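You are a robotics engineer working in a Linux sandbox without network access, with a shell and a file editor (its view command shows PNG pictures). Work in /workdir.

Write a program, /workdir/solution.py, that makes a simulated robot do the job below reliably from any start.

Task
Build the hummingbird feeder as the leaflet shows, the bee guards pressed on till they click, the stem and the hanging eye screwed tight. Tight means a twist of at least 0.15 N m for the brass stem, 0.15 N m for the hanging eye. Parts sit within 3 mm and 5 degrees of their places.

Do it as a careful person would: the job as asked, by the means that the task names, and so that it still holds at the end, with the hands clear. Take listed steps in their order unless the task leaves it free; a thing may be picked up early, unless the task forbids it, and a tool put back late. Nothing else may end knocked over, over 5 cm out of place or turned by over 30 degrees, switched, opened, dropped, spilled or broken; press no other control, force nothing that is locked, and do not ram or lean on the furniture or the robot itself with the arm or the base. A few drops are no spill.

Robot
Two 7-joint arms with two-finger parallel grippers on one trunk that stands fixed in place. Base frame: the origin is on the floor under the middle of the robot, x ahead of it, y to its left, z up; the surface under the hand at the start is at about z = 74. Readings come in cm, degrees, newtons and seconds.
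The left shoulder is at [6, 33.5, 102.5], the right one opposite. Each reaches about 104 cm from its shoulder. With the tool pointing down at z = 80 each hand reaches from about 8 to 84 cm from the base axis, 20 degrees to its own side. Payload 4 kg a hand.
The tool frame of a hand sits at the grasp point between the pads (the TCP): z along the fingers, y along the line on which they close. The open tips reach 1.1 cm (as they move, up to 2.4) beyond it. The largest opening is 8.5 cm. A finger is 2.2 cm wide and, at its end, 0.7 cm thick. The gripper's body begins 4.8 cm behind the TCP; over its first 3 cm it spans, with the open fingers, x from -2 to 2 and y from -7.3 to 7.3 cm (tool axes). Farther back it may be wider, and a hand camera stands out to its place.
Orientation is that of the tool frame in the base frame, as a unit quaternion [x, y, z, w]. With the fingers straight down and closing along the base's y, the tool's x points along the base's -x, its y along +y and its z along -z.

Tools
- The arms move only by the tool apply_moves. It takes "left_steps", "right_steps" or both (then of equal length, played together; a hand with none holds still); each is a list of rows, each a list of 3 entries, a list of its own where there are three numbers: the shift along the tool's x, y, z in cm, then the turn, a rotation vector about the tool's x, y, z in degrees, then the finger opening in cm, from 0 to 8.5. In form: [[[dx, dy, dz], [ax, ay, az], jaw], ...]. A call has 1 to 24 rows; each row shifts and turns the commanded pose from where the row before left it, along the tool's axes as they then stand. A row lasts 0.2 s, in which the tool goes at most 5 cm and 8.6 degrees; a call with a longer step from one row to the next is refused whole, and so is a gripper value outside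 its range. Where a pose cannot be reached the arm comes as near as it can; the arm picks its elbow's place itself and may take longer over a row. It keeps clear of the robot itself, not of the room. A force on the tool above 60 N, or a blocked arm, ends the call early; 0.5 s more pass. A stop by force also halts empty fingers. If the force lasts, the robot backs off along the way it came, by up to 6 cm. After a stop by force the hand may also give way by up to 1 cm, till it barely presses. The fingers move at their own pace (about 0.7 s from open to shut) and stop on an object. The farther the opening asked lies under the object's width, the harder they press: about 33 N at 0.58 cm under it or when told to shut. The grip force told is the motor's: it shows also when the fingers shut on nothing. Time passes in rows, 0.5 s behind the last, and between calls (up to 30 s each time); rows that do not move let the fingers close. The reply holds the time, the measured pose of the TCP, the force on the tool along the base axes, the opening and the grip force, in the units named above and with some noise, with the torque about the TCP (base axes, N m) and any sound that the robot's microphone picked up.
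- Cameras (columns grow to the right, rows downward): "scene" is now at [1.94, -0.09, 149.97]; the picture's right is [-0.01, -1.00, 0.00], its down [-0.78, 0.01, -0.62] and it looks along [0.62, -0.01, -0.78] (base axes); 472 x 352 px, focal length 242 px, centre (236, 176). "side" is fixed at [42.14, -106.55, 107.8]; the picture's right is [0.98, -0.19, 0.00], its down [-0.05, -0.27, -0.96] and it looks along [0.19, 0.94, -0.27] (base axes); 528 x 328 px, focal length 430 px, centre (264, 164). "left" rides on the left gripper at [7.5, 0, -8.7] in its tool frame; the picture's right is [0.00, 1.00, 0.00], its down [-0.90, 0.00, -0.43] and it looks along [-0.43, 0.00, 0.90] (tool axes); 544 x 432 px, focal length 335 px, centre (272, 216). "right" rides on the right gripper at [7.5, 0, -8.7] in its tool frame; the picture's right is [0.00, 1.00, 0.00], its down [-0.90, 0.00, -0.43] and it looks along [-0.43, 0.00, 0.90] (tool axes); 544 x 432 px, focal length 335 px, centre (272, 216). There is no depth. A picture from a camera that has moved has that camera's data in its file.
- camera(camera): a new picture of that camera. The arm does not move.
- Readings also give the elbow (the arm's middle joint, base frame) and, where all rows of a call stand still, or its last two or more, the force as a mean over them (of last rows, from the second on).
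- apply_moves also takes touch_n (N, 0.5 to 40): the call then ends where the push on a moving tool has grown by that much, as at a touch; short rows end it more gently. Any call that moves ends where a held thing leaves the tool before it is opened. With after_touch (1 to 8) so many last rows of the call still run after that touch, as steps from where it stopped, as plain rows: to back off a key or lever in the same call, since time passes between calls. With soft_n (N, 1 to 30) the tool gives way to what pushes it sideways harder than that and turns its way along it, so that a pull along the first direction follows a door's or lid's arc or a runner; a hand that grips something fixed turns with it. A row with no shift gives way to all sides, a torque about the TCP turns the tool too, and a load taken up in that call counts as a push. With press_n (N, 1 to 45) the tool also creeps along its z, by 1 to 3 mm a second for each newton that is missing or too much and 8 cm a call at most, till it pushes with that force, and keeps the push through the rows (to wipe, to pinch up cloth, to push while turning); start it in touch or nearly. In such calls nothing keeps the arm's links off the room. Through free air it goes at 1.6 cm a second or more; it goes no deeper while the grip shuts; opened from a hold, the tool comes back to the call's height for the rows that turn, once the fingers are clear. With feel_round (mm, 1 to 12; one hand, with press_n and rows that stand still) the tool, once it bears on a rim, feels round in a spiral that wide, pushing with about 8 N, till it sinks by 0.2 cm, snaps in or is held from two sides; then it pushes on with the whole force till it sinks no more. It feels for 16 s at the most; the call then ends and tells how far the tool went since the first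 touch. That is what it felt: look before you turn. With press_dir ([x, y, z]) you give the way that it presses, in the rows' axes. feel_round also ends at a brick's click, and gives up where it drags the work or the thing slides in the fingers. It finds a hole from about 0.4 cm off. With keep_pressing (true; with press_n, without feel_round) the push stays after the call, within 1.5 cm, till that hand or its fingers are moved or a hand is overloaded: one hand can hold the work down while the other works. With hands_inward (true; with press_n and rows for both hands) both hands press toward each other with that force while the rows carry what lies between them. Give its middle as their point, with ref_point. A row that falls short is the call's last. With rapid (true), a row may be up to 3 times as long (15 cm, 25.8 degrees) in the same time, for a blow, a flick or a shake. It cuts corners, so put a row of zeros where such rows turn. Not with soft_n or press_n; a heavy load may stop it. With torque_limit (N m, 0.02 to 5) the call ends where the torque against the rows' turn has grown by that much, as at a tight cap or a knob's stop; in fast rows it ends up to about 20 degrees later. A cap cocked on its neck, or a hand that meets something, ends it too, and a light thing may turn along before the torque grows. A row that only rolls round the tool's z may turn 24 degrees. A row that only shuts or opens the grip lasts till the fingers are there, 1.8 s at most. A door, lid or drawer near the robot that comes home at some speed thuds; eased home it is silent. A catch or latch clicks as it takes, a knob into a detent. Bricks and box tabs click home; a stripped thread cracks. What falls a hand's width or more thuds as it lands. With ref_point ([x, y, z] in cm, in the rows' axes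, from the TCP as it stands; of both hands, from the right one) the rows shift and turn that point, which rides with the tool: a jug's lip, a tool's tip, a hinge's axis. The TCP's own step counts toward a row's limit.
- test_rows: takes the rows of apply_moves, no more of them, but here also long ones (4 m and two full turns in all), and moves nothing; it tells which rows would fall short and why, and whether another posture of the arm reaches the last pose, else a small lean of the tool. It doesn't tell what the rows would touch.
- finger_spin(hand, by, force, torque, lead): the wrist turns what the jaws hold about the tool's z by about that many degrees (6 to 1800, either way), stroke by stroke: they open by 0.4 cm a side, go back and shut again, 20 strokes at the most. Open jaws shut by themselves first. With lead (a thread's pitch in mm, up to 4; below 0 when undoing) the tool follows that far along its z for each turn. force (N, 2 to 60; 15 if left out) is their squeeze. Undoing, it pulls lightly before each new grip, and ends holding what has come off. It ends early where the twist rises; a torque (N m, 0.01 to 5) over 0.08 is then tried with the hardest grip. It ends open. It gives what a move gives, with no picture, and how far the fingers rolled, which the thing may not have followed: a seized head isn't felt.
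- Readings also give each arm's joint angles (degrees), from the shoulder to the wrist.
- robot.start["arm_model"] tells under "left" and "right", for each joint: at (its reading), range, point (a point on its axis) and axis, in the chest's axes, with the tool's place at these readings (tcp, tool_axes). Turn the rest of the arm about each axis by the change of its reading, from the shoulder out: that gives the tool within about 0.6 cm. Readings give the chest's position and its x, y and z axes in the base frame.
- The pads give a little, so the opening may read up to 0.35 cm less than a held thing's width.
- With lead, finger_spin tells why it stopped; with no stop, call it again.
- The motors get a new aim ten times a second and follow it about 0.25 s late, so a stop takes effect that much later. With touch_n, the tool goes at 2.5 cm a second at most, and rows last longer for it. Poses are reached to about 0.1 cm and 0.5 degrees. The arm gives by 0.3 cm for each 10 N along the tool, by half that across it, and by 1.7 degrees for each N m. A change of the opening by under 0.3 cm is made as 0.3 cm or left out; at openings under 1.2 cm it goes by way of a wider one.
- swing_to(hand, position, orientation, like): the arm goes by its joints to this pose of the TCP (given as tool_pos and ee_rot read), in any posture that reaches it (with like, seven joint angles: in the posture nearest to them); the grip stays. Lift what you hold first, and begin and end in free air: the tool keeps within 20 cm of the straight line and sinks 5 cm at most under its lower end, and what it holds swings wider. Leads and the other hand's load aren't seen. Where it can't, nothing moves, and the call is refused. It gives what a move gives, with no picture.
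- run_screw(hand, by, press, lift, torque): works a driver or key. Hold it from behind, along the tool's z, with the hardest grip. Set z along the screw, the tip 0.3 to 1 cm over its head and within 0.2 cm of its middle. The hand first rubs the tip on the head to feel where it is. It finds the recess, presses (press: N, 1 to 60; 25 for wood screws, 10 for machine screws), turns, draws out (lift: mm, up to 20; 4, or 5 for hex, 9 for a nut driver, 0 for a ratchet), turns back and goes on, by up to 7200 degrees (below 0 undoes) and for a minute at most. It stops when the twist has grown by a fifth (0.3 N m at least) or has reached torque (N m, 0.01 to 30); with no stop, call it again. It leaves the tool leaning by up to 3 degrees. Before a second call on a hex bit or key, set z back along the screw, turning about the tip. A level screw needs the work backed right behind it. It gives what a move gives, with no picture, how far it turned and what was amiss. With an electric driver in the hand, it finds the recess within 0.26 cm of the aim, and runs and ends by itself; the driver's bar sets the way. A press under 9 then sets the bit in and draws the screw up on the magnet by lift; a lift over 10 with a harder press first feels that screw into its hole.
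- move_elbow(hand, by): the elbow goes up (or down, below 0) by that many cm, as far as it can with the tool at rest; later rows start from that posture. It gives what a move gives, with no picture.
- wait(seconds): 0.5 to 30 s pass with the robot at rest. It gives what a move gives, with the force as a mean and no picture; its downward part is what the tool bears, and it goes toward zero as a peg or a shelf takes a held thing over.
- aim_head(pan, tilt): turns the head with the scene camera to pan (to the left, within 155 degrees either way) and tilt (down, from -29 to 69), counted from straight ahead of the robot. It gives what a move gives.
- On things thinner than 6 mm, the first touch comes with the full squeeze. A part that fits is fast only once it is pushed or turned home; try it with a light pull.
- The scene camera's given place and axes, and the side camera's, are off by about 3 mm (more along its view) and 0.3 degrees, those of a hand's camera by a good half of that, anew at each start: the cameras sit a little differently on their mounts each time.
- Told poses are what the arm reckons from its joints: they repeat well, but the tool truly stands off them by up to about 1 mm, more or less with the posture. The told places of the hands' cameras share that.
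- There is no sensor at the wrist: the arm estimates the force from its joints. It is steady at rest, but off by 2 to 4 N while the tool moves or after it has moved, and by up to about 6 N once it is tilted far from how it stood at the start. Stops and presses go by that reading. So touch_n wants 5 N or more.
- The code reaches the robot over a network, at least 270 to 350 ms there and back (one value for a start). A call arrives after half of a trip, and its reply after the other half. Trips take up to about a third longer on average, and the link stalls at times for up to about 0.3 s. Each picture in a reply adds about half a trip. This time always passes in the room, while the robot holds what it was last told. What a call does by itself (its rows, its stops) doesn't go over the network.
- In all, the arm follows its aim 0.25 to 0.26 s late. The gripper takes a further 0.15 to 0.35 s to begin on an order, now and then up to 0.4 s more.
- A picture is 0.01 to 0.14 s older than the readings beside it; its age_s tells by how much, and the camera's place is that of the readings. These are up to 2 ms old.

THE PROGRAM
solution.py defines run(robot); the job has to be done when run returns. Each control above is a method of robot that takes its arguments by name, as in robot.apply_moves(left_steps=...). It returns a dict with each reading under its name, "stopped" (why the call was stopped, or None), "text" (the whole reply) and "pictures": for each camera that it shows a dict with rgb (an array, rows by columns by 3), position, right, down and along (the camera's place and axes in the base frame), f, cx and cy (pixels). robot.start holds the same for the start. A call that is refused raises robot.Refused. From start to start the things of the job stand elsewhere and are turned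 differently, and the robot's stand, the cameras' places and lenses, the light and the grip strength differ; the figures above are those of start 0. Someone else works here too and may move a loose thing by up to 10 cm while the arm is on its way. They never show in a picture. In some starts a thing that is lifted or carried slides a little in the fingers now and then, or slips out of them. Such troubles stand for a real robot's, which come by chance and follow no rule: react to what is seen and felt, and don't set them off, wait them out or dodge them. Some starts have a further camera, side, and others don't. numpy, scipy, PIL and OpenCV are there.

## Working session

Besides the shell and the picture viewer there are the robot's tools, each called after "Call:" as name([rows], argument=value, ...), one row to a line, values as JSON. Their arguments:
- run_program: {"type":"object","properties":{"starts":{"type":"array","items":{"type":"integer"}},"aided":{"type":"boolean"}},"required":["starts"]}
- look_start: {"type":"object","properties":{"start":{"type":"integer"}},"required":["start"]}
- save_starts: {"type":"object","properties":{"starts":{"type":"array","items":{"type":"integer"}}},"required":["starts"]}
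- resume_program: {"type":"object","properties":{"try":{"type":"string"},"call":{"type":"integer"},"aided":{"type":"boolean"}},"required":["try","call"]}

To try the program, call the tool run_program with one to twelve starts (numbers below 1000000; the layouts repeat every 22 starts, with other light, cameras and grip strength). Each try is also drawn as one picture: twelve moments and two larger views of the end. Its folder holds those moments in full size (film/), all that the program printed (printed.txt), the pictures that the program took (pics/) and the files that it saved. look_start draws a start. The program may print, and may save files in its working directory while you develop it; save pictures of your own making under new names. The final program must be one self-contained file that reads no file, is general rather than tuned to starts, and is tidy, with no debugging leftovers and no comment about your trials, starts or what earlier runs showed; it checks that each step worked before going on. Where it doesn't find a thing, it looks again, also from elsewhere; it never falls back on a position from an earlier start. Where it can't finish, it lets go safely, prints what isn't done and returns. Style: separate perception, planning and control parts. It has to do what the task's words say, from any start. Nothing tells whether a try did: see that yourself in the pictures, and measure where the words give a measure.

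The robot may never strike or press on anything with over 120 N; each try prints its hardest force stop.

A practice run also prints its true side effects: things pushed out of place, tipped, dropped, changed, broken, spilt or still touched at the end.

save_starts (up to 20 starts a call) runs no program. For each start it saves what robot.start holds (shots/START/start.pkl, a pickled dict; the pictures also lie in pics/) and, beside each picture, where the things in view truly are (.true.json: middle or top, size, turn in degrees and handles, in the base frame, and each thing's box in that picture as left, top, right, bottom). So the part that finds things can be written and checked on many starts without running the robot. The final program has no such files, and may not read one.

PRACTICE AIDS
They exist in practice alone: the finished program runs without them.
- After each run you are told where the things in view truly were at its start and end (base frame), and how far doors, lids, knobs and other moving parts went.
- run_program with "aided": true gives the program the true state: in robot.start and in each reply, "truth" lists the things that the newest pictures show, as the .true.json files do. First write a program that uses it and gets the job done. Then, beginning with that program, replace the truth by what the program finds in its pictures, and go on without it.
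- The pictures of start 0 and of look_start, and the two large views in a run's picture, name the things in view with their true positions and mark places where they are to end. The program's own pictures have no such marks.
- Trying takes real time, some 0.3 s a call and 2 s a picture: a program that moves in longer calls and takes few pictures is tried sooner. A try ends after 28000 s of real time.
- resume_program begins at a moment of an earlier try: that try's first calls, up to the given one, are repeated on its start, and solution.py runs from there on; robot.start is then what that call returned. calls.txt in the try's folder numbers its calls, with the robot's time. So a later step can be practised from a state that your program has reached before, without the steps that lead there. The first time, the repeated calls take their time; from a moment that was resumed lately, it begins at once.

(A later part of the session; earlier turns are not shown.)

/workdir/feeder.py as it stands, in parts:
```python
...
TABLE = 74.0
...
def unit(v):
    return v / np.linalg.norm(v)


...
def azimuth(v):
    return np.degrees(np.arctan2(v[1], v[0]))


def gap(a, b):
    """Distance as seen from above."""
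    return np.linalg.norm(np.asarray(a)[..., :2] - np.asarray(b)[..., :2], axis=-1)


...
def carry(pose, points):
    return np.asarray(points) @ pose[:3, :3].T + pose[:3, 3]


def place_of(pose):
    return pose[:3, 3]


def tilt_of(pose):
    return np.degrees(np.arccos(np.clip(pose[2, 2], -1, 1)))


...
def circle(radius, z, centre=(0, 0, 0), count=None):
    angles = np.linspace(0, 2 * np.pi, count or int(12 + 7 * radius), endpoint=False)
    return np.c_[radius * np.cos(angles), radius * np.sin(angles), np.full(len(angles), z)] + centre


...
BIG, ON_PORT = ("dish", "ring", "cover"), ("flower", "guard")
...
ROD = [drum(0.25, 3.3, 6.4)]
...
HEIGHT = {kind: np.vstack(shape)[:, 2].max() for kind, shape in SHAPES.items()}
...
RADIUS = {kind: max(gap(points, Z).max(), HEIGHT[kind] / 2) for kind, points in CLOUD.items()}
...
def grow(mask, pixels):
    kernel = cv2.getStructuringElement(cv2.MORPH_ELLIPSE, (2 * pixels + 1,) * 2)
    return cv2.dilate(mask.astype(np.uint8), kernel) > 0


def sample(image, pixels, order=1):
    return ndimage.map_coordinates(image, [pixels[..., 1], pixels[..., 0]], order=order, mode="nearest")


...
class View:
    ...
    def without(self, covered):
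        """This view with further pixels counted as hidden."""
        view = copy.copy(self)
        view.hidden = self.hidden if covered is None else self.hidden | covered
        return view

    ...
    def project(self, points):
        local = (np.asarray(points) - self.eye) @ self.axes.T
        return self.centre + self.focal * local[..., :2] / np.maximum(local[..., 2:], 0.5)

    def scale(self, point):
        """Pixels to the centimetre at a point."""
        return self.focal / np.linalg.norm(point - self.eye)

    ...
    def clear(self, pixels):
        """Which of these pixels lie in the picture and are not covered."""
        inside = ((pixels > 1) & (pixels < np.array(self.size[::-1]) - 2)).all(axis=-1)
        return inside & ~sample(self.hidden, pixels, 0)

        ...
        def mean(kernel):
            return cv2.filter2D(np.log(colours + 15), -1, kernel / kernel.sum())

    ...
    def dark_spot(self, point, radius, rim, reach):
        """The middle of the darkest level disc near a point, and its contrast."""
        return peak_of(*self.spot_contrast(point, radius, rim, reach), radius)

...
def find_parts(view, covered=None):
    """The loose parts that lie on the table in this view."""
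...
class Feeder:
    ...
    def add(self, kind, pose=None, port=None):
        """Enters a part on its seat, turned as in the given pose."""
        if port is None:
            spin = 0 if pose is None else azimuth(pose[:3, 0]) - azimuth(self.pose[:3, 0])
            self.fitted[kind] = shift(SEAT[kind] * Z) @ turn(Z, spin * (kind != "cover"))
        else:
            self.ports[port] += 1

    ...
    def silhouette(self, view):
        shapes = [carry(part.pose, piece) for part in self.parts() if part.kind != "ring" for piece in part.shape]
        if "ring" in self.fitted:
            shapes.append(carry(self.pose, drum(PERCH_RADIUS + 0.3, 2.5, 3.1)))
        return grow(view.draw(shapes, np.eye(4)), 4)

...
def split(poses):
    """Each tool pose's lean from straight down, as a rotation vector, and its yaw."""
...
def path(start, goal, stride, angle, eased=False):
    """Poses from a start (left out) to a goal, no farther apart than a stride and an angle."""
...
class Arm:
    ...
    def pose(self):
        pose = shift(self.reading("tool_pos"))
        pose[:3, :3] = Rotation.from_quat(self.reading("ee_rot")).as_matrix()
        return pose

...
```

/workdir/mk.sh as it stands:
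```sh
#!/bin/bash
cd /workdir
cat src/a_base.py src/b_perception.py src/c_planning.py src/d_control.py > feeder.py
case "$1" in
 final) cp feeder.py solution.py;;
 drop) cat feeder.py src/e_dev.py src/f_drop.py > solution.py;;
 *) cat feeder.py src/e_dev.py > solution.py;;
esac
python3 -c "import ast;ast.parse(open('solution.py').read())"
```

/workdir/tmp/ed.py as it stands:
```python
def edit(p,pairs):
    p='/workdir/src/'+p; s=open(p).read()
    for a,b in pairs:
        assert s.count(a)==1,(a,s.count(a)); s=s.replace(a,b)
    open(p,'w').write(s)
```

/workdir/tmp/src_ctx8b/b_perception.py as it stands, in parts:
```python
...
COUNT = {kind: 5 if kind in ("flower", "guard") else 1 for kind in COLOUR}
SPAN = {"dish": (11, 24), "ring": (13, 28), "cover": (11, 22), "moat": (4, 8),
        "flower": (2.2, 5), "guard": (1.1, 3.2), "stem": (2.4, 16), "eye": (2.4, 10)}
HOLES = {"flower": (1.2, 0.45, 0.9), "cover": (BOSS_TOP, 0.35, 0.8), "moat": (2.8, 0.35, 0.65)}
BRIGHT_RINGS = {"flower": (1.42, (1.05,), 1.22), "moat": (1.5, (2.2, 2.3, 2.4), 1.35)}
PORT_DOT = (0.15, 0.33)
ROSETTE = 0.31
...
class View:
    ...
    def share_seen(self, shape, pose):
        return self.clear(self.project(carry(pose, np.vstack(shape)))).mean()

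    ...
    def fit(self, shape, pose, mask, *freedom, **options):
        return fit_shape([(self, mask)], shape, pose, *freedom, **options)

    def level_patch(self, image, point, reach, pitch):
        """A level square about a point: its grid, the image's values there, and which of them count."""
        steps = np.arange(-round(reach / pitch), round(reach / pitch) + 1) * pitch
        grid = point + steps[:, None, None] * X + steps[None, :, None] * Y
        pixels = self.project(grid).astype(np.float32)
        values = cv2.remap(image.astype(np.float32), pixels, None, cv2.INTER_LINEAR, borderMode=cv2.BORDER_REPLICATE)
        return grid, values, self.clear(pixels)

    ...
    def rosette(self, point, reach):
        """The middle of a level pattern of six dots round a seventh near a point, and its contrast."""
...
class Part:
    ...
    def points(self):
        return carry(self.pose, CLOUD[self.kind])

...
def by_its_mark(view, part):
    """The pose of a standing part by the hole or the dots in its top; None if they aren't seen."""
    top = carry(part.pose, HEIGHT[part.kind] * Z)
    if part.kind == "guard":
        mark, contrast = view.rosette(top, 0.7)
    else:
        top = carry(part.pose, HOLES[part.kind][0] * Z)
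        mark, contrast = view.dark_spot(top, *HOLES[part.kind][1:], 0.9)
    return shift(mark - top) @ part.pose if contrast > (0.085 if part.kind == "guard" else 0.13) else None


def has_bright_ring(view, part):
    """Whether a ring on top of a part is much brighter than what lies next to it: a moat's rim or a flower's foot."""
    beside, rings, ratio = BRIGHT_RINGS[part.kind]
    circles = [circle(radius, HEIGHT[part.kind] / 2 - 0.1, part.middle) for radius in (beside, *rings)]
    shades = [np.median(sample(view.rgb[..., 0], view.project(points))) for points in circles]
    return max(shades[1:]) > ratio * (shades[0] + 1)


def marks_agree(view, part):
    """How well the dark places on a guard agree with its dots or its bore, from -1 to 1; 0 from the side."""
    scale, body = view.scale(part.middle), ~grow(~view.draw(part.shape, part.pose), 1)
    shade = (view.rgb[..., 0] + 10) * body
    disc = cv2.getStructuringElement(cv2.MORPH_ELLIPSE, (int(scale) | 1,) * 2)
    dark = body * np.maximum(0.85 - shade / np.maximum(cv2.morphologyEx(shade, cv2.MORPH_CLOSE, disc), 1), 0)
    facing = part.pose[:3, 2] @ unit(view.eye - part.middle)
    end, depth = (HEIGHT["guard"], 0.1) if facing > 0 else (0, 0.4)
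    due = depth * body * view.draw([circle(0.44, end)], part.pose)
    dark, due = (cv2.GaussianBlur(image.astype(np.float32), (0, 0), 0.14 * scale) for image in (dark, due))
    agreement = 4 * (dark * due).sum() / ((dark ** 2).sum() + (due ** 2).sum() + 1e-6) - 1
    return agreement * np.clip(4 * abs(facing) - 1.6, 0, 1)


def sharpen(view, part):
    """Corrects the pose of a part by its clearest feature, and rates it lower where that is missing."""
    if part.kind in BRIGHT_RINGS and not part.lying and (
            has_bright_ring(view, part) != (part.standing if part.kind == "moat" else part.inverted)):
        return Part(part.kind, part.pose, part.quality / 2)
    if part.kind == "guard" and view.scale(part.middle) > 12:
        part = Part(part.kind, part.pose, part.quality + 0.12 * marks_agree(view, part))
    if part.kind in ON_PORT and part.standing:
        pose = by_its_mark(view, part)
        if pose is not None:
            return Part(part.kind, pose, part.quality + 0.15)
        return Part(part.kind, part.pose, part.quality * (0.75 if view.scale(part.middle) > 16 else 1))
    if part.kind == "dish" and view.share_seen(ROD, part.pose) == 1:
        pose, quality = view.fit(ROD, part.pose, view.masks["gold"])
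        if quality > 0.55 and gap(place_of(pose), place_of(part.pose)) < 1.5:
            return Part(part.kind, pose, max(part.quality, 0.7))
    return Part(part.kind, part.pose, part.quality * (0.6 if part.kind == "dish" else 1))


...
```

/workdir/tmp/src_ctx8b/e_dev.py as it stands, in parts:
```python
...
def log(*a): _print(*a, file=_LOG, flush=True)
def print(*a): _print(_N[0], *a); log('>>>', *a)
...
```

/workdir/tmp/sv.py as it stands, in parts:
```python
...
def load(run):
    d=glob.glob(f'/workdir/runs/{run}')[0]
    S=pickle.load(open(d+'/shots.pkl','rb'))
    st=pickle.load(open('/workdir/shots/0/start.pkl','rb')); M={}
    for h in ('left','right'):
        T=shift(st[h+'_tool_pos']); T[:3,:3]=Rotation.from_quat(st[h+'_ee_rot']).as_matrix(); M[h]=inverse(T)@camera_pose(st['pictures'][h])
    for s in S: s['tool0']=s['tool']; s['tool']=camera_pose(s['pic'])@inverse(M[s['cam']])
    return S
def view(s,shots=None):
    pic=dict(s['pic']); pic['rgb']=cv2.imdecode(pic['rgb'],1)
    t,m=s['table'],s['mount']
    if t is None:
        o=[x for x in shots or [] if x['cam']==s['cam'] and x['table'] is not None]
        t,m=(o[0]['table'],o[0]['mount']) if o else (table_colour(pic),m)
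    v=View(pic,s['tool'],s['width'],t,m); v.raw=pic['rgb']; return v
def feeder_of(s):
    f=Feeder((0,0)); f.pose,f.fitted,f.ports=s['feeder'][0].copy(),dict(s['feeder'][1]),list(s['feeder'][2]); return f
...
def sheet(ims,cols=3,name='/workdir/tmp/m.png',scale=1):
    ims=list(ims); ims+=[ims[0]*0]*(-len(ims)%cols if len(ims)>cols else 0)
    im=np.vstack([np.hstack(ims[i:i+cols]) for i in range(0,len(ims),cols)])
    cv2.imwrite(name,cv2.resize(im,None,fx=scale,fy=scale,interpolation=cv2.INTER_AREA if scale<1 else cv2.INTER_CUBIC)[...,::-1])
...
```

View /workdir/tmp/m.png

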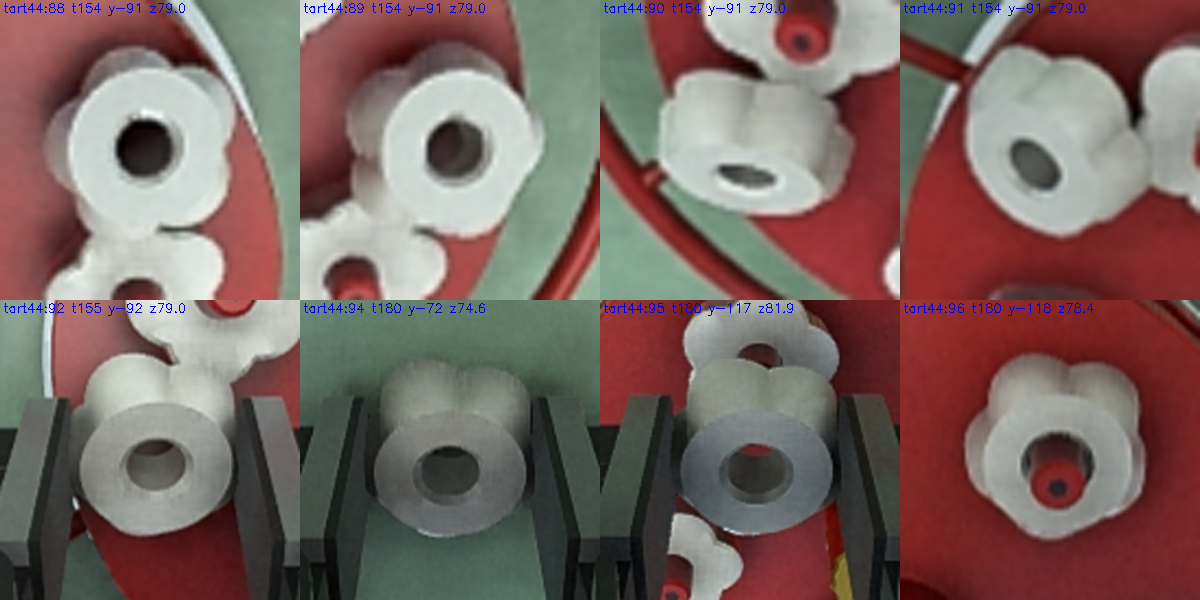

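```bash
cd /workdir; cat > tmp/mk_fall.py <<'E'
"""dataset: shots that show a flower or a moat on the table, with the truth (also carried over from neighbouring shots)"""
import sys; sys.path[:0]=['/workdir/tmp']
from sv import *
import os
NAME={'flower':'flower','ant moat':'moat'}
D=[]; rng=np.random.RandomState(0)
for d in sorted(glob.glob('/workdir/runs/02[3-9]_*')):
    run=os.path.basename(d)
    if not os.path.exists(d+'/shots.pkl'): continue
    S=load(run)
    for i,s in enumerate(S):
        if s['load'] or 'pinch' in s['tag'] or s['truth'] is None: continue
        T=[t for t in s['truth'] if t['name'] in NAME]
        if s['tag'].endswith('sight.look') and i+1<len(S) and 'pinch' in S[i+1]['tag']:
            T+=[t for t in S[i+1]['truth'] if t['name'] in NAME and all(gap(t['centre'],u['centre'])>1 for u in T)]
        v=None; items=[]
        for t in T:
            if not 73<t['centre'][2]<77: continue
            fallen=t['tilt']>20
            if not fallen and rng.rand()>(0.25 if s['tag'].endswith('sight.look') else 0.03): continue
            v=v or view(s,S); c=np.array(t['centre'])
            if not v.clear(v.project(c+circle(1.5,0))).all(): continue
            if s['feeder'] and gap(c,place_of(s['feeder'][0]))<12: continue
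            items.append((NAME[t['name']],t))
        if items:
            o=[x for x in S if x['cam']==s['cam'] and x['table'] is not None][0]
            s=dict(s,table=o['table'],mount=o['mount']); D.append((run,i,s,items))
pickle.dump(D,open('/workdir/tmp/fall.pkl','wb'))
from collections import Counter
print(len(D),Counter((k,round(t['tilt']/45)*45,'sight' in s['tag']) for _,_,s,it in D for k,t in it))
print(Counter((r,k,round(t['tilt']/45)*45) for r,_,s,it in D for k,t in it if t['tilt']>20))
E
python3 tmp/mk_fall.py; ls -la tmp/fall.pkl
```

```text
296 Counter({('flower', 0, True): 90, ('flower', 0, False): 65, ('flower', 180, True): 53, ('flower', 180, False): 23, ('moat', 0, True): 21, ('moat', 90, True): 15, ('moat', 0, False): 11, ('moat', 90, False): 11, ('flower', 90, True): 7, ('flower', 90, False): 6, ('moat', 45, False): 3})
Counter({('029_start48', 'flower', 180): 62, ('029_start44', 'moat', 90): 26, ('029_start46', 'flower', 180): 7, ('027_start13', 'flower', 180): 6, ('029_start44', 'flower', 90): 4, ('029_start48', 'flower', 90): 4, ('027_start13', 'moat', 45): 3, ('029_start43', 'flower', 90): 3, ('029_start47', 'flower', 90): 2, ('029_start44', 'flower', 180): 1})
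-rw-r--r-- 1 agent agent 93283363 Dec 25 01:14 tmp/fall.pkl
```

```bash
cd /workdir; ./mk.sh drop; cat > tmp/t_fall.py <<'E'
import sys; sys.path[:0]=['/workdir/tmp']
from sv import *
from collections import Counter
D=pickle.load(open('/workdir/tmp/fall.pkl','rb')); C=Counter(); seen=set()
only=sys.argv[1:] 
for run,i,s,items in D:
    items=[(k,t) for k,t in items if not only or k in only]
    key=(run,tuple(np.round(place_of(s['tool'])/1.5)),round(azimuth(s['tool'][:3,0])/20))
    if not items or key in seen: continue
    seen.add(key)
    v=view(s)
    if s['feeder']: v=v.without(feeder_of(s).silhouette(v))
    P=find_parts(v)
    for k,t in items:
        c=np.array(t['centre']); cls=round(t['tilt']/90)*90
        near=[p for p in P if gap(p.middle,c)<1.5]
        steep=gap(c,v.eye)<1.7*(v.eye[2]-TABLE)
        if not steep: continue
        got='none' if not near else (round(tilt_of(near[0].pose)/90)*90 if near[0].kind==k else near[0].kind)
        C[k,cls,got]+=1
        if got!=cls or cls==90:
            p=near[0] if near else None
            ang=np.degrees(np.arctan2(gap(c,v.eye),v.eye[2]-c[2]))
            print(run,i,s['tag'][-22:],k,t['tilt'],'yaw',t['yaw'],'->',got,p and f"q{p.quality:.2f} dir {azimuth(p.pose[:3,2]):.0f} err {gap(p.middle,c):.2f}",f'scale {v.scale(c):.0f} slant {ang:.0f} from {azimuth(v.eye-c):.0f}')
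print(sorted(C.items(),key=str))
E
python3 tmp/t_fall.py
```

```text
026_start0 25 .fetch.take.sight.look moat 0 yaw 140.0 -> none None scale 12 slant 33 from 52
026_start3 14 ce_dish.look_over.look flower 0 yaw 69.0 -> 90 q0.74 dir -3 err 0.44 scale 7 slant 52 from -161
026_start3 52 .fetch.take.sight.look flower 0 yaw 74.0 -> 90 q0.70 dir -79 err 0.53 scale 12 slant 47 from 117
026_start4 51 .fetch.take.sight.look flower 0 yaw -12.0 -> 90 q0.80 dir -105 err 0.57 scale 15 slant 36 from 67
027_start13 74 recover.look_over.look flower 180 yaw -9.0 -> 90 q0.85 dir -55 err 0.66 scale 9 slant 37 from -32
027_start13 169 recover.look_over.look moat 60 yaw -160.0 -> none None scale 11 slant 24 from -140
027_start13 170 _feeder.look_over.look moat 60 yaw -160.0 -> none None scale 9 slant 33 from -137
027_start13 172 k_round.look_over.look moat 60 yaw -160.0 -> none None scale 12 slant 28 from -49
027_start14 32 .fetch.take.sight.look flower 0 yaw 133.0 -> none None scale 12 slant 32 from -75
027_start14 34 recover.look_over.look flower 0 yaw 133.0 -> none None scale 10 slant 27 from -86
027_start16 67 k_round.look_over.look flower 0 yaw 77.0 -> 90 q0.72 dir -28 err 0.54 scale 8 slant 47 from 134
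027_start17 29 .fetch.take.sight.look moat 0 yaw 48.0 -> none None scale 9 slant 52 from -154
027_start18 40 _feeder.look_over.look flower 0 yaw 11.0 -> none None scale 8 slant 34 from 74
027_start18 48 k_round.look_over.look flower 0 yaw 27.0 -> 90 q0.71 dir 157 err 0.65 scale 9 slant 47 from -11
027_start20 61 k_round.look_over.look flower 0 yaw 46.0 -> 90 q0.72 dir -93 err 0.31 scale 7 slant 56 from 109
027_start20 176 k_round.look_over.look moat 0 yaw -111.0 -> none None scale 6 slant 59 from -166
028_start30 41 .fetch.take.sight.look flower 0 yaw -136.0 -> 90 q0.73 dir -153 err 0.77 scale 16 slant 33 from 26
028_start32 22 confirm.look_over.look flower 0 yaw 125.0 -> 90 q0.74 dir -100 err 0.50 scale 8 slant 47 from 98
028_start34 21 .fetch.take.sight.look flower 0 yaw 148.0 -> 90 q0.70 dir -101 err 0.60 scale 11 slant 41 from 62
028_start37 8 first_look flower 0 yaw -62.0 -> 90 q0.84 dir -26 err 0.54 scale 6 slant 46 from 135
029_start41 3 first_look moat 0 yaw -55.0 -> none None scale 5 slant 56 from -115
029_start43 98 recover.look_over.look flower 90 yaw 131.0 -> 0 q0.73 dir 0 err 1.02 scale 8 slant 42 from -109
029_start43 99 _feeder.look_over.look flower 90 yaw 131.0 -> 0 q0.74 dir 0 err 1.00 scale 7 slant 46 from -101
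029_start43 100 .fetch.take.sight.look flower 90 yaw 131.0 -> 90 q0.59 dir 39 err 0.18 scale 18 slant 20 from -118
029_start44 71 recover.look_over.look flower 90 yaw 174.0 -> none None scale 10 slant 25 from 69
029_start44 72 _feeder.look_over.look flower 90 yaw 174.0 -> 90 q0.66 dir -96 err 0.22 scale 9 slant 32 from 79
029_start44 74 .fetch.take.sight.look flower 90 yaw 174.0 -> 90 q0.69 dir -96 err 0.28 scale 15 slant 49 from -96
029_start44 135 recover.look_over.look moat 90 yaw -128.0 -> 90 q0.83 dir 141 err 0.03 scale 11 slant 26 from -69
029_start44 136 _feeder.look_over.look moat 90 yaw -128.0 -> 90 q0.85 dir 141 err 0.04 scale 9 slant 30 from -69
029_start44 138 .fetch.take.sight.look moat 90 yaw -128.0 -> none None scale 16 slant 49 from 141
029_start44 140 recover.look_over.look moat 90 yaw -128.0 -> 90 q0.80 dir -38 err 0.32 scale 11 slant 21 from -174
029_start44 141 _feeder.look_over.look moat 90 yaw -128.0 -> 90 q0.84 dir 142 err 0.06 scale 9 slant 24 from -77
029_start44 142 k_round.look_over.look moat 90 yaw -128.0 -> 90 q0.84 dir 141 err 0.09 scale 10 slant 43 from -81
029_start44 144 k_round.look_over.look moat 90 yaw -128.0 -> 90 q0.75 dir 140 err 0.37 scale 12 slant 27 from 28
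029_start44 146 .fetch.take.sight.look moat 90 yaw -128.0 -> 90 q0.81 dir 142 err 0.18 scale 18 slant 24 from 141
029_start44 149 .fetch.take.sight.look moat 90 yaw -68.0 -> none None scale 16 slant 50 from -158
029_start44 151 recover.look_over.look moat 90 yaw -68.0 -> 90 q0.80 dir 22 err 0.30 scale 11 slant 21 from -113
029_start44 157 .fetch.take.sight.look moat 90 yaw -68.0 -> 90 q0.80 dir 22 err 0.20 scale 18 slant 24 from -160
029_start44 160 .fetch.take.sight.look moat 90 yaw -29.0 -> none None scale 16 slant 50 from 61
029_start44 162 recover.look_over.look moat 90 yaw -29.0 -> 90 q0.85 dir -118 err 0.19 scale 11 slant 25 from 59
029_start44 169 .fetch.take.sight.look moat 90 yaw -29.0 -> none None scale 16 slant 50 from -119
029_start44 171 recover.look_over.look moat 90 yaw -29.0 -> 90 q0.82 dir 61 err 0.33 scale 11 slant 24 from -101
029_start44 189 recover.look_over.look moat 90 yaw -29.0 -> 90 q0.82 dir 60 err 0.35 scale 11 slant 24 from -102
029_start44 195 .fetch.take.sight.look moat 90 yaw -29.0 -> 90 q0.80 dir -119 err 0.20 scale 18 slant 24 from -122
029_start45 3 first_look moat 0 yaw 167.0 -> none None scale 5 slant 52 from -75
029_start45 32 k_round.look_over.look flower 0 yaw -13.0 -> 90 q0.74 dir -14 err 0.61 scale 7 slant 54 from -176
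029_start45 48 k_round.look_over.look flower 0 yaw -13.0 -> 90 q0.72 dir -13 err 0.60 scale 7 slant 54 from -175
029_start45 141 .fetch.take.sight.look moat 0 yaw 135.0 -> none None scale 17 slant 23 from -120
029_start46 9 first_look flower 0 yaw 158.0 -> 90 q0.80 dir -96 err 0.72 scale 6 slant 47 from 87
029_start46 82 .fetch.take.sight.look flower 0 yaw 158.0 -> none None scale 11 slant 52 from 125
029_start46 99 .fetch.take.sight.look flower 180 yaw 171.0 -> 0 q0.94 dir 0 err 0.13 scale 17 slant 23 from 149
029_start47 75 k_round.look_over.look flower 0 yaw 69.0 -> none None scale 6 slant 60 from -169
029_start47 108 .fetch.take.sight.look flower 90 yaw -9.0 -> 90 q0.69 dir 83 err 0.17 scale 15 slant 48 from 80
029_start48 59 .fetch.take.sight.look flower 0 yaw -12.0 -> 90 q0.77 dir -107 err 0.73 scale 15 slant 37 from 66
029_start48 75 k_round.look_over.look flower 90 yaw 161.0 -> none None scale 6 slant 59 from -141
029_start48 78 t_on.fetch.search.look flower 90 yaw 161.0 -> 90 q0.69 dir -87 err 0.20 scale 7 slant 48 from -143
029_start48 80 .fetch.take.sight.look flower 90 yaw 161.0 -> none None scale 15 slant 48 from -90
029_start48 104 k_round.look_over.look flower 180 yaw -6.0 -> 0 q0.93 dir 0 err 0.09 scale 7 slant 57 from -116
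029_start48 135 k_round.look_over.look flower 180 yaw 9.0 -> 0 q0.89 dir 0 err 0.11 scale 7 slant 54 from -117
029_start48 138 k_round.look_over.look flower 180 yaw 9.0 -> 0 q0.88 dir 0 err 0.14 scale 8 slant 49 from -142
029_start48 173 k_round.look_over.look flower 180 yaw 12.0 -> 0 q0.94 dir 0 err 0.25 scale 7 slant 55 from -104
029_start48 174 k_round.look_over.look flower 180 yaw 12.0 -> 0 q0.85 dir 0 err 0.28 scale 8 slant 49 from -82
029_start48 176 k_round.look_over.look flower 180 yaw 12.0 -> 0 q0.94 dir 0 err 0.18 scale 8 slant 52 from -138
[(('flower', 0, 'none'), 5), (('flower', 0, 0), 121), (('flower', 0, 90), 14), (('flower', 180, 0), 7), (('flower', 180, 180), 36), (('flower', 180, 90), 1), (('flower', 90, 'none'), 3), (('flower', 90, 0), 2), (('flower', 90, 90), 5), (('moat', 0, 'none'), 6), (('moat', 0, 0), 20), (('moat', 90, 'none'), 7), (('moat', 90, 90), 13)]
```

```bash
cd /workdir; cat > tmp/zf.py <<'E'
"""zf.py run:idx ... crops of dataset items with masks"""
import sys; sys.path[:0]=['/workdir/tmp']
from sv import *
D={(r,i):(s,it) for r,i,s,it in pickle.load(open('/workdir/tmp/fall.pkl','rb'))}
ims=[]
for a in sys.argv[1:]:
    run,i,*n=a.split(':'); s,it=D[run,int(i)]; v=view(s); k,t=it[int(n[0]) if n else 0]
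    c=v.project(np.array(t['centre'])); r=int(max(1.7*RADIUS[k],2.5)*v.scale(np.array(t['centre'])))
    m=v.raw.copy(); m[:]=0; m[v.masks['table']]=(0,90,0); m[v.masks['white']]=255; m[v.masks['red']]=(200,0,0); m[v.masks['gold']]=(220,180,0); m[v.hidden]//=2
    for src in (v.raw,m):
        im=cv2.resize(cv2.getRectSubPix(src,(2*r,2*r),tuple(map(float,c))),(200,200),interpolation=cv2.INTER_CUBIC)
        if src is v.raw: cv2.putText(im,f"{a[4:]} t{t['tilt']}",(3,12),0,0.42,(0,0,255),1)
        ims.append(im)
sheet(ims,8)
E
python3 tmp/zf.py 026_start3:52 026_start4:51 028_start30:41 029_start48:59 027_start14:32 029_start46:82 029_start46:99 029_start44:93 029_start43:100 029_start44:74 029_start47:108 029_start48:80 029_start44:138 029_start44:146 029_start44:140 029_start45:141 026_start0:25 029_start44:71 029_start43:98 029_start48:104
```

```text
(no output)
```

View /workdir/tmp/m.png

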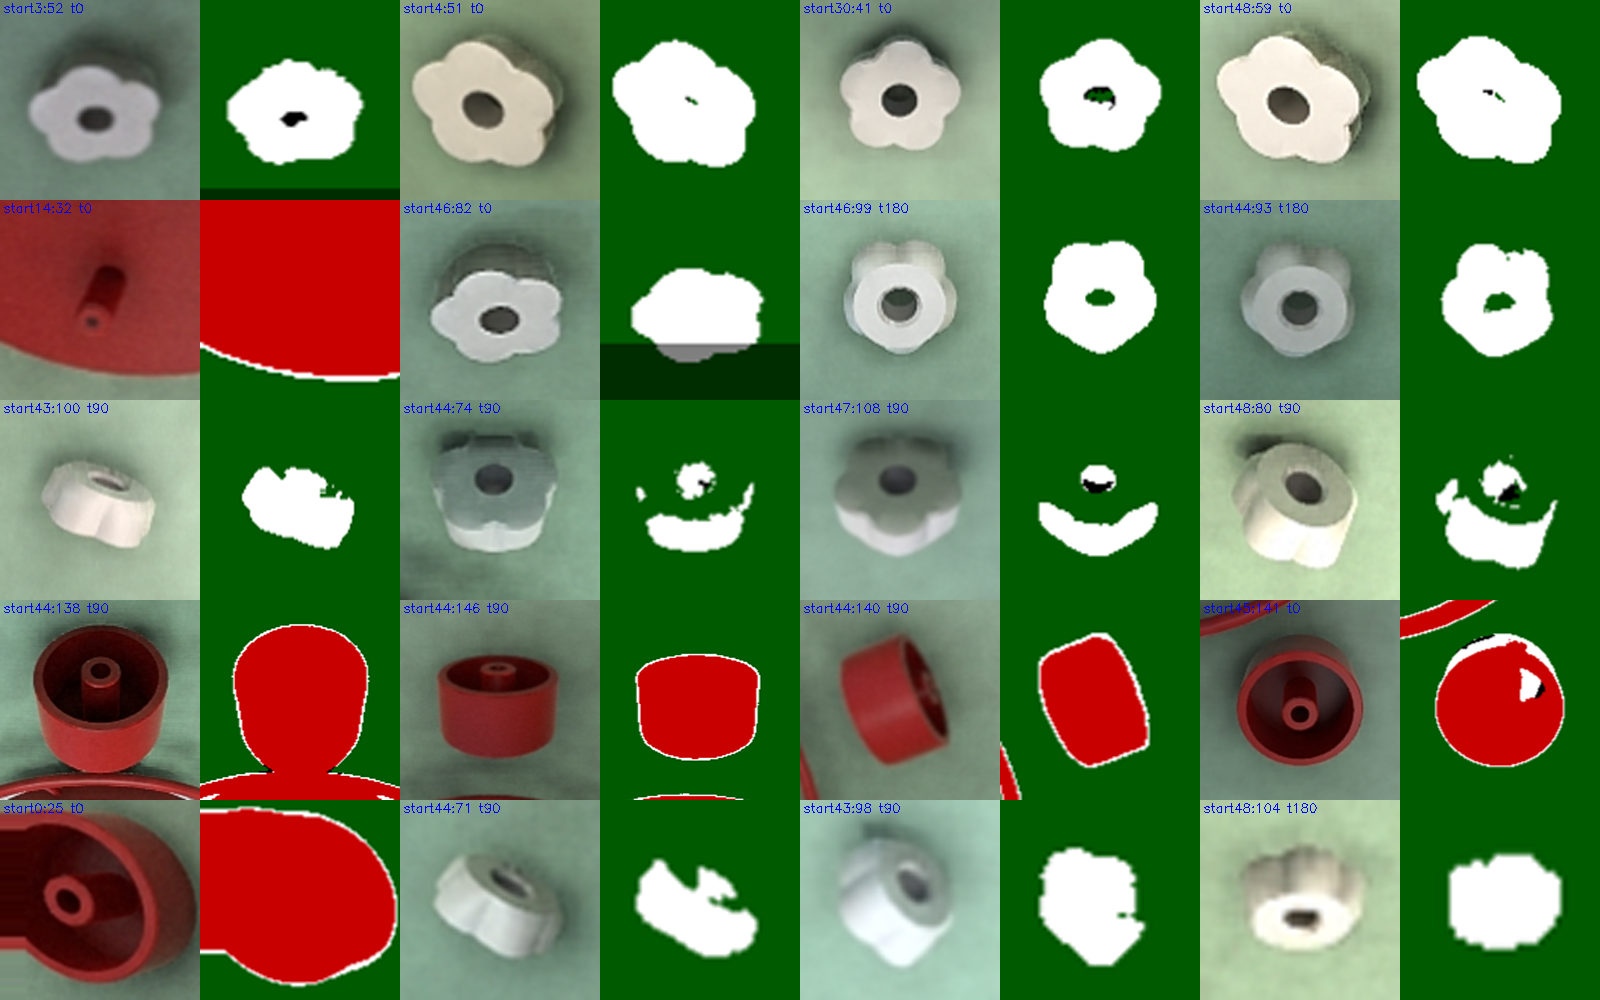

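```bash
cd /workdir; cat > tmp/t_feat.py <<'E'
import sys; sys.path[:0]=['/workdir/tmp']
from sv import *
D=pickle.load(open('/workdir/tmp/fall.pkl','rb')); R=[]
for run,i,s,items in D:
    v=None
    for k,t in items:
        if k!='flower' or 20<t['tilt']<160: continue
        v=v or view(s); c=np.array(t['centre'])
        if gap(c,v.eye)>1.7*(v.eye[2]-TABLE): continue
        top,con=v.dark_spot(c+0.6*Z,0.45,0.9,0.9)
        if con<0.13: print(run,i,'no hole',con,t['tilt'],round(v.scale(c))); continue
        row=[]
        for r0,r1 in((1.0,1.42),(1.0,1.48),(0.95,1.52)):
            a,b=[np.log(np.array([sample(v.rgb[...,ch],v.project(circle(r,0,top,60))) for ch in range(3)])+10) for r in(r0,r1)]
            d=abs(a-b).max(axis=0); row+=[np.percentile(d,30),np.median(d)]
        R.append((t['tilt']>90,v.scale(c),*row,run,i))
A=np.array([r[:8] for r in R],float)
for lo,hi in((0,9),(9,13),(13,40)):
  for inv in(0,1):
    m=(A[:,0]==inv)&(A[:,1]>=lo)&(A[:,1]<hi)
    if m.any(): print(lo,hi,'inv',inv,m.sum(),'\n  min',A[m,2:].min(axis=0).round(3).tolist(),'\n  med',np.median(A[m,2:],axis=0).round(3).tolist(),'\n  max',A[m,2:].max(axis=0).round(3).tolist())
E
python3 tmp/t_feat.py
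```

```text
027_start14 34 no hole 0.05778432 0 10
027_start18 40 no hole 0.017064571 0 8
0 9 inv 0 46 
  min [0.002, 0.006, 0.005, 0.021, 0.015, 0.05] 
  med [0.038, 0.066, 0.058, 0.114, 0.086, 0.164] 
  max [0.084, 0.114, 0.122, 0.169, 0.15, 0.216]
0 9 inv 1 15 
  min [0.144, 0.169, 0.186, 0.229, 0.216, 0.252] 
  med [0.253, 0.308, 0.318, 0.347, 0.347, 0.368] 
  max [0.353, 0.386, 0.382, 0.413, 0.4, 0.423]
9 13 inv 0 32 
  min [0.014, 0.028, 0.024, 0.044, 0.03, 0.072] 
  med [0.027, 0.045, 0.04, 0.078, 0.059, 0.134] 
  max [0.068, 0.082, 0.078, 0.123, 0.097, 0.179]
9 13 inv 1 8 
  min [0.216, 0.283, 0.272, 0.351, 0.326, 0.407] 
  med [0.309, 0.386, 0.361, 0.429, 0.389, 0.444] 
  max [0.371, 0.459, 0.42, 0.49, 0.472, 0.547]
13 40 inv 0 62 
  min [0.01, 0.021, 0.014, 0.025, 0.019, 0.03] 
  med [0.027, 0.044, 0.037, 0.066, 0.048, 0.098] 
  max [0.058, 0.08, 0.072, 0.121, 0.102, 0.166]
13 40 inv 1 52 
  min [0.202, 0.267, 0.26, 0.342, 0.311, 0.35] 
  med [0.262, 0.342, 0.332, 0.406, 0.377, 0.457] 
  max [0.329, 0.405, 0.385, 0.516, 0.488, 0.668]
```

```bash
cd /workdir; cat > tmp/e1.py <<'E'
import sys; sys.path[:0]=['/workdir/tmp']
from ed import edit
edit('b_perception.py',[
('"moat": (4, 8),','"moat": (4, 10),'),
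('''BRIGHT_RINGS = {"flower": (1.42, (1.05,), 1.22), "moat": (1.5, (2.2, 2.3, 2.4), 1.35)}
''',''),
('''    def level_patch(self, image, point, reach, pitch):''','''    def shades(self, points):
        """The logarithms of red, green and blue at these points."""
        return np.log([sample(self.rgb[..., channel], self.project(points)) + 10 for channel in range(3)])

    def level_patch(self, image, point, reach, pitch):'''),
('''    """The pose of a standing part by the hole or the dots in its top; None if they aren't seen."""
    top = carry(part.pose, HEIGHT[part.kind] * Z)
    if part.kind == "guard":
        mark, contrast = view.rosette(top, 0.7)
    else:
        top = carry(part.pose, HOLES[part.kind][0] * Z)
''','''    """The pose of a level part by the hole or the dots in its upper face; None if they aren't seen."""
    top = carry(part.pose, HEIGHT[part.kind] * Z)
    if part.kind == "guard":
        mark, contrast = view.rosette(top, 0.7)
    else:
        top = carry(part.pose, HOLES[part.kind][0] * Z * part.standing)
'''),
('''def has_bright_ring(view, part):
    """Whether a ring on top of a part is much brighter than what lies next to it: a moat's rim or a flower's foot."""
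    beside, rings, ratio = BRIGHT_RINGS[part.kind]
    circles = [circle(radius, HEIGHT[part.kind] / 2 - 0.1, part.middle) for radius in (beside, *rings)]
    shades = [np.median(sample(view.rgb[..., 0], view.project(points))) for points in circles]
    return max(shades[1:]) > ratio * (shades[0] + 1)
''','''def facing(view, part):
    """How squarely a part turns its top to the camera, from 1 down to -1 for its foot."""
    return part.pose[:3, 2] @ unit(view.eye - part.middle)


def shows_foot(view, flower):
    """Whether the upper face of a flower is its round foot, which ends well within the reach of its petals."""
    inner, outer = (view.shades(circle(radius, HEIGHT["flower"] / 2, flower.middle, 60)) for radius in (1.0, 1.42))
    return np.percentile(abs(inner - outer).max(axis=0), 30) > 0.12


def shows_mouth(view, moat):
    """Whether the end of a moat that is turned to the camera has a rim much brighter than what lies within."""
    end = 2.55 * (facing(view, moat) > 0)
    within, *rims = (np.median(view.shades(carry(moat.pose, circle(radius, end)))[0]) for radius in (1.5, 2.2, 2.3, 2.4))
    return max(rims) > within + 0.27
'''),
('''    facing = part.pose[:3, 2] @ unit(view.eye - part.middle)
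    end, depth = (HEIGHT["guard"], 0.1) if facing > 0 else (0, 0.4)
''','''    end, depth = (HEIGHT["guard"], 0.1) if facing(view, part) > 0 else (0, 0.4)
'''),
('np.clip(4 * abs(facing) - 1.6, 0, 1)','np.clip(4 * abs(facing(view, part)) - 1.6, 0, 1)'),
('''    if part.kind in BRIGHT_RINGS and not part.lying and (
            has_bright_ring(view, part) != (part.standing if part.kind == "moat" else part.inverted)):
        return Part(part.kind, part.pose, part.quality / 2)
    if part.kind == "guard" and view.scale(part.middle) > 12:
        part = Part(part.kind, part.pose, part.quality + 0.12 * marks_agree(view, part))
    if part.kind in ON_PORT and part.standing:
        pose = by_its_mark(view, part)
        if pose is not None:
            return Part(part.kind, pose, part.quality + 0.15)
        return Part(part.kind, part.pose, part.quality * (0.75 if view.scale(part.middle) > 16 else 1))
    if part.kind == "dish" and view.share_seen(ROD, part.pose) == 1:
        pose, quality = view.fit(ROD, part.pose, view.masks["gold"])
        if quality > 0.55 and gap(place_of(pose), place_of(part.pose)) < 1.5:
            return Part(part.kind, pose, max(part.quality, 0.7))
    return Part(part.kind, part.pose, part.quality * (0.6 if part.kind == "dish" else 1))
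''','''    kind, pose, quality = part.kind, part.pose, part.quality
    if kind == "moat" and abs(facing(view, part)) > 0.3 and shows_mouth(view, part) != (facing(view, part) > 0):
        quality /= 2
    if kind == "guard" and view.scale(part.middle) > 12:
        quality += 0.12 * marks_agree(view, part)
    if kind == "guard" and part.standing or kind == "flower" and not part.lying:
        marked = by_its_mark(view, part)
        if marked is None:
            quality *= 0.75 if view.scale(part.middle) > 16 else 1
        else:
            pose, quality = marked, quality + 0.15
        if kind == "flower" and shows_foot(view, Part(kind, pose)) != part.inverted:
            quality /= 2
    if kind == "dish":
        by_rod, rod_quality = view.fit(ROD, pose, view.masks["gold"])
        if view.share_seen(ROD, pose) == 1 and rod_quality > 0.55 and gap(place_of(by_rod), place_of(pose)) < 1.5:
            return Part(kind, by_rod, max(quality, 0.7))
        quality *= 0.6
    return Part(kind, pose, quality)
'''),
])
E
python3 tmp/e1.py; ./mk.sh; python3 tmp/t_fall.py | grep -v "moat 90.*-> 90"; python3 tmp/t_fall.py moat | grep "moat 90" | cut -c1-140
```

```text
026_start0 25 .fetch.take.sight.look moat 0 yaw 140.0 -> none None scale 12 slant 33 from 52
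026_start4 51 .fetch.take.sight.look flower 0 yaw -12.0 -> 90 q0.80 dir -105 err 0.57 scale 15 slant 36 from 67
027_start13 169 recover.look_over.look moat 60 yaw -160.0 -> none None scale 11 slant 24 from -140
027_start13 170 _feeder.look_over.look moat 60 yaw -160.0 -> none None scale 9 slant 33 from -137
027_start13 172 k_round.look_over.look moat 60 yaw -160.0 -> none None scale 12 slant 28 from -49
027_start14 32 .fetch.take.sight.look flower 0 yaw 133.0 -> none None scale 12 slant 32 from -75
027_start14 34 recover.look_over.look flower 0 yaw 133.0 -> none None scale 10 slant 27 from -86
027_start18 40 _feeder.look_over.look flower 0 yaw 11.0 -> none None scale 8 slant 34 from 74
028_start30 41 .fetch.take.sight.look flower 0 yaw -136.0 -> 90 q0.73 dir -153 err 0.77 scale 16 slant 33 from 26
029_start43 98 recover.look_over.look flower 90 yaw 131.0 -> 0 q0.73 dir 0 err 1.02 scale 8 slant 42 from -109
029_start43 99 _feeder.look_over.look flower 90 yaw 131.0 -> 0 q0.74 dir 0 err 1.00 scale 7 slant 46 from -101
029_start43 100 .fetch.take.sight.look flower 90 yaw 131.0 -> 90 q0.59 dir 39 err 0.18 scale 18 slant 20 from -118
029_start44 71 recover.look_over.look flower 90 yaw 174.0 -> none None scale 10 slant 25 from 69
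029_start44 72 _feeder.look_over.look flower 90 yaw 174.0 -> 0 q0.55 dir 0 err 1.10 scale 9 slant 32 from 79
029_start44 74 .fetch.take.sight.look flower 90 yaw 174.0 -> 90 q0.69 dir -96 err 0.28 scale 15 slant 49 from -96
029_start45 3 first_look moat 0 yaw 167.0 -> none None scale 5 slant 52 from -75
029_start45 141 .fetch.take.sight.look moat 0 yaw 135.0 -> none None scale 17 slant 23 from -120
029_start46 82 .fetch.take.sight.look flower 0 yaw 158.0 -> none None scale 11 slant 52 from 125
029_start47 75 k_round.look_over.look flower 0 yaw 69.0 -> none None scale 6 slant 60 from -169
029_start47 108 .fetch.take.sight.look flower 90 yaw -9.0 -> 90 q0.69 dir 83 err 0.17 scale 15 slant 48 from 80
029_start48 59 .fetch.take.sight.look flower 0 yaw -12.0 -> 90 q0.77 dir -107 err 0.73 scale 15 slant 37 from 66
029_start48 75 k_round.look_over.look flower 90 yaw 161.0 -> none None scale 6 slant 59 from -141
029_start48 78 t_on.fetch.search.look flower 90 yaw 161.0 -> 0 q0.55 dir 0 err 1.47 scale 7 slant 48 from -143
029_start48 80 .fetch.take.sight.look flower 90 yaw 161.0 -> none None scale 15 slant 48 from -90
[(('flower', 0, 'none'), 5), (('flower', 0, 0), 132), (('flower', 0, 90), 3), (('flower', 180, 180), 44), (('flower', 90, 'none'), 3), (('flower', 90, 0), 4), (('flower', 90, 90), 3), (('moat', 0, 'none'), 3), (('moat', 0, 0), 23), (('moat', 90, 'none'), 3), (('moat', 90, 90), 17)]
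029_start44 135 recover.look_over.look moat 90 yaw -128.0 -> 90 q0.83 dir 141 err 0.03 scale 11 slant 26 from -69
029_start44 136 _feeder.look_over.look moat 90 yaw -128.0 -> 90 q0.85 dir 141 err 0.04 scale 9 slant 30 from -69
029_start44 138 .fetch.take.sight.look moat 90 yaw -128.0 -> 90 q0.77 dir 143 err 0.18 scale 16 slant 49 from 141
029_start44 140 recover.look_over.look moat 90 yaw -128.0 -> 90 q0.80 dir -38 err 0.32 scale 11 slant 21 from -174
029_start44 141 _feeder.look_over.look moat 90 yaw -128.0 -> 90 q0.84 dir 142 err 0.06 scale 9 slant 24 from -77
029_start44 142 k_round.look_over.look moat 90 yaw -128.0 -> 90 q0.84 dir 141 err 0.09 scale 10 slant 43 from -81
029_start44 144 k_round.look_over.look moat 90 yaw -128.0 -> 90 q0.75 dir 140 err 0.37 scale 12 slant 27 from 28
029_start44 146 .fetch.take.sight.look moat 90 yaw -128.0 -> 90 q0.81 dir 142 err 0.18 scale 18 slant 24 from 141
029_start44 149 .fetch.take.sight.look moat 90 yaw -68.0 -> 90 q0.87 dir -159 err 0.24 scale 16 slant 50 from -158
029_start44 151 recover.look_over.look moat 90 yaw -68.0 -> 90 q0.80 dir 22 err 0.30 scale 11 slant 21 from -113
029_start44 157 .fetch.take.sight.look moat 90 yaw -68.0 -> 90 q0.79 dir -158 err 0.15 scale 18 slant 24 from -160
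029_start44 160 .fetch.take.sight.look moat 90 yaw -29.0 -> 90 q0.83 dir -119 err 0.20 scale 16 slant 50 from 61
029_start44 162 recover.look_over.look moat 90 yaw -29.0 -> 90 q0.85 dir -118 err 0.19 scale 11 slant 25 from 59
029_start44 169 .fetch.take.sight.look moat 90 yaw -29.0 -> 90 q0.82 dir -118 err 0.31 scale 16 slant 50 from -119
029_start44 171 recover.look_over.look moat 90 yaw -29.0 -> 90 q0.77 dir -120 err 0.23 scale 11 slant 24 from -101
029_start44 189 recover.look_over.look moat 90 yaw -29.0 -> 90 q0.77 dir -120 err 0.22 scale 11 slant 24 from -102
029_start44 195 .fetch.take.sight.look moat 90 yaw -29.0 -> 90 q0.80 dir -119 err 0.20 scale 18 slant 24 from -122
```

```bash
cd /workdir; cat > tmp/t_one.py <<'E'
import sys; sys.path[:0]=['/workdir/tmp']
from sv import *
import feeder as F
run,i=sys.argv[1].split(':'); S=load(run); s=S[int(i)]; v=view(s,S)
if s['feeder']: v=v.without(feeder_of(s).silhouette(v))
sh=F.sharpen
def sharp(view,part):
    r=sh(view,part); print('   ',part.kind,part.middle,round(tilt_of(part.pose)),round(azimuth(part.pose[:3,2])),f'{part.quality:.2f} -> {r.quality:.2f}'); return r
F.sharpen=sharp
for p in F.find_parts(v): print(p.kind,p.middle,tilt_of(p.pose),p.quality)
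im=v.raw.copy(); im[v.hidden]//=2; sheet([im],1)
E
python3 tmp/t_one.py 029_start45:141; grep -n -A12 "shot 141$" runs/029_start45/log.txt | cut -c1-160
```

```text
978:509 install.put_on.fetch.take.sight.look shot 141
979-510 install.put_on.fetch.take.sight.rise.move._play 1247s l 5 [52.41  8.9  91.71] y60 l0.1 w 8.47 F [-2  2  0] M 0.04 q [  4  42 -43  81  30  68  70] 
980-511 install.put_on.fetch.take.sight.look shot 142
981-      sight (0.1) moat [52.32  8.83 75.4 ] t0 q0.77 true [52.3, 8.8, 75.4] yaw 135.0 tilt 0 err [0.02 0.03]
982-      plan_grasp (0.1) moat left fit 0.6 [52.32  8.83 77.14] y60 l0
983-512 install.put_on.fetch.take.pinch.travel.move._play 1250s l 8 [52.34  8.87 79.64] y60 l0.1 w 6.4 F [-1 -1  2] M 0.14 q [  6  51 -37  88  36  53  64] 
984-513 install.put_on.fetch.take.pinch.feel._play 1252s l 5 [52.33  8.85 77.1 ] y60 l0.1 w 6.4 F [-2  0  1] M 0.03 q [  7  53 -36  89  38  50  63] 
985-514 install.put_on.fetch.take.pinch.grip._play 1254s l 2 [52.35  8.87 77.14] y60 l0.1 w 4.73 F [-2  0  1] M 0.03 q [  7  53 -36  89  38  50  63] 
986-515 install.put_on.fetch.take.pinch.look shot 143
987-      measure_held (0.0) shift [ 0.02 -0.   -0.  ] moat [52.35  8.83 75.4 ] t0 q1.00 true [52.3, 8.8, 75.4] yaw 135.0 tilt 0 err [0.05 0.03]
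988-      plan_seating (0.0) [50.52 -5.45 88.18] y55 l0 port None
989-      plan_seating (0.0) [50.52 -5.45 88.18] y55 l0 port None
990-516 install.put_on._line_up.line_up.travel.move._play 1259s l 16 [52.24 -2.99 93.5 ] y55 l0.4 w 4.73 F [ 0 -2  1] M 0.02 q [ 19  49 -42  64  31  78  68] 
```

View /workdir/tmp/m.png

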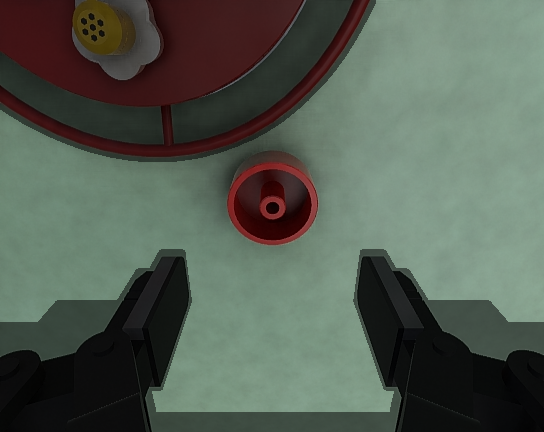

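```bash
cd /workdir; cat > tmp/t_x.py <<'E'
import sys; sys.path[:0]=['/workdir/tmp']
from sv import *
S=load('029_start45'); s=S[141]; v=view(s,S); v=v.without(feeder_of(s).silhouette(v))
m=v.masks['red']&~v.hidden; n,l=cv2.connectedComponents(grow(m,1).astype(np.uint8)); l*=m
blob=l==l[230,272]
for a,b in((4,2),(5,3),(6,3)):
    rim=grow(blob,a)&~grow(blob,b)&~v.hidden; print(a,b,v.masks['table'][rim].mean(),v.masks['white'][rim].mean())
    rim=rim&~ndimage.binary_fill_holes(blob); print(a,b,v.masks['table'][rim].mean(),v.masks['white'][rim].mean())
E
python3 tmp/t_x.py; cat tmp/t_f.py | head -40
```

```text
4 2 0.6 0.38142857142857145
4 2 0.6896551724137931 0.3103448275862069
5 3 0.6689466484268126 0.32558139534883723
5 3 0.7465648854961832 0.2534351145038168
6 3 0.6992263056092843 0.29690522243713735
6 3 0.7699680511182109 0.23003194888178913
import sys; sys.path[:0]=['/workdir/tmp']
from sv import *
import collections
D=sum((pickle.load(open(f,'rb')) for f in glob.glob('/workdir/tmp/set_*.pkl')),[])
if __name__=='__main__':
    print(collections.Counter((d['kind'],int(round(d['tilt']/15)*15),d['view'].scale(d['c'])>13) for d in D))
    R=collections.defaultdict(list)
    for d in D:
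        if d['kind']=='guard' or 10<d['tilt']<170: continue
        v=d['view']; ps=[p for p in find_parts(v) if p.kind==d['kind'] and gap(p.middle,d['c'])<1]
        if not ps: R[d['kind'],'none'].append(0); continue
        p=ps[0]; top=upright(p.middle,TABLE+HEIGHT[p.kind])
        sh=lambda r,z=0: np.median(sample(v.rgb[...,0],v.project(carry(top,circle(r,z)))))
        R[d['kind'],d['tilt']>90,v.scale(d['c'])>13].append(sh(1.05)/sh(1.42) if p.kind=='flower' else max(sh(r,-.15) for r in(2.2,2.3,2.4))/sh(1.5,-.15))
    for k,a in R.items(): print(k,len(a),np.percentile(a,[0,2,50,98,100]).round(2))
```

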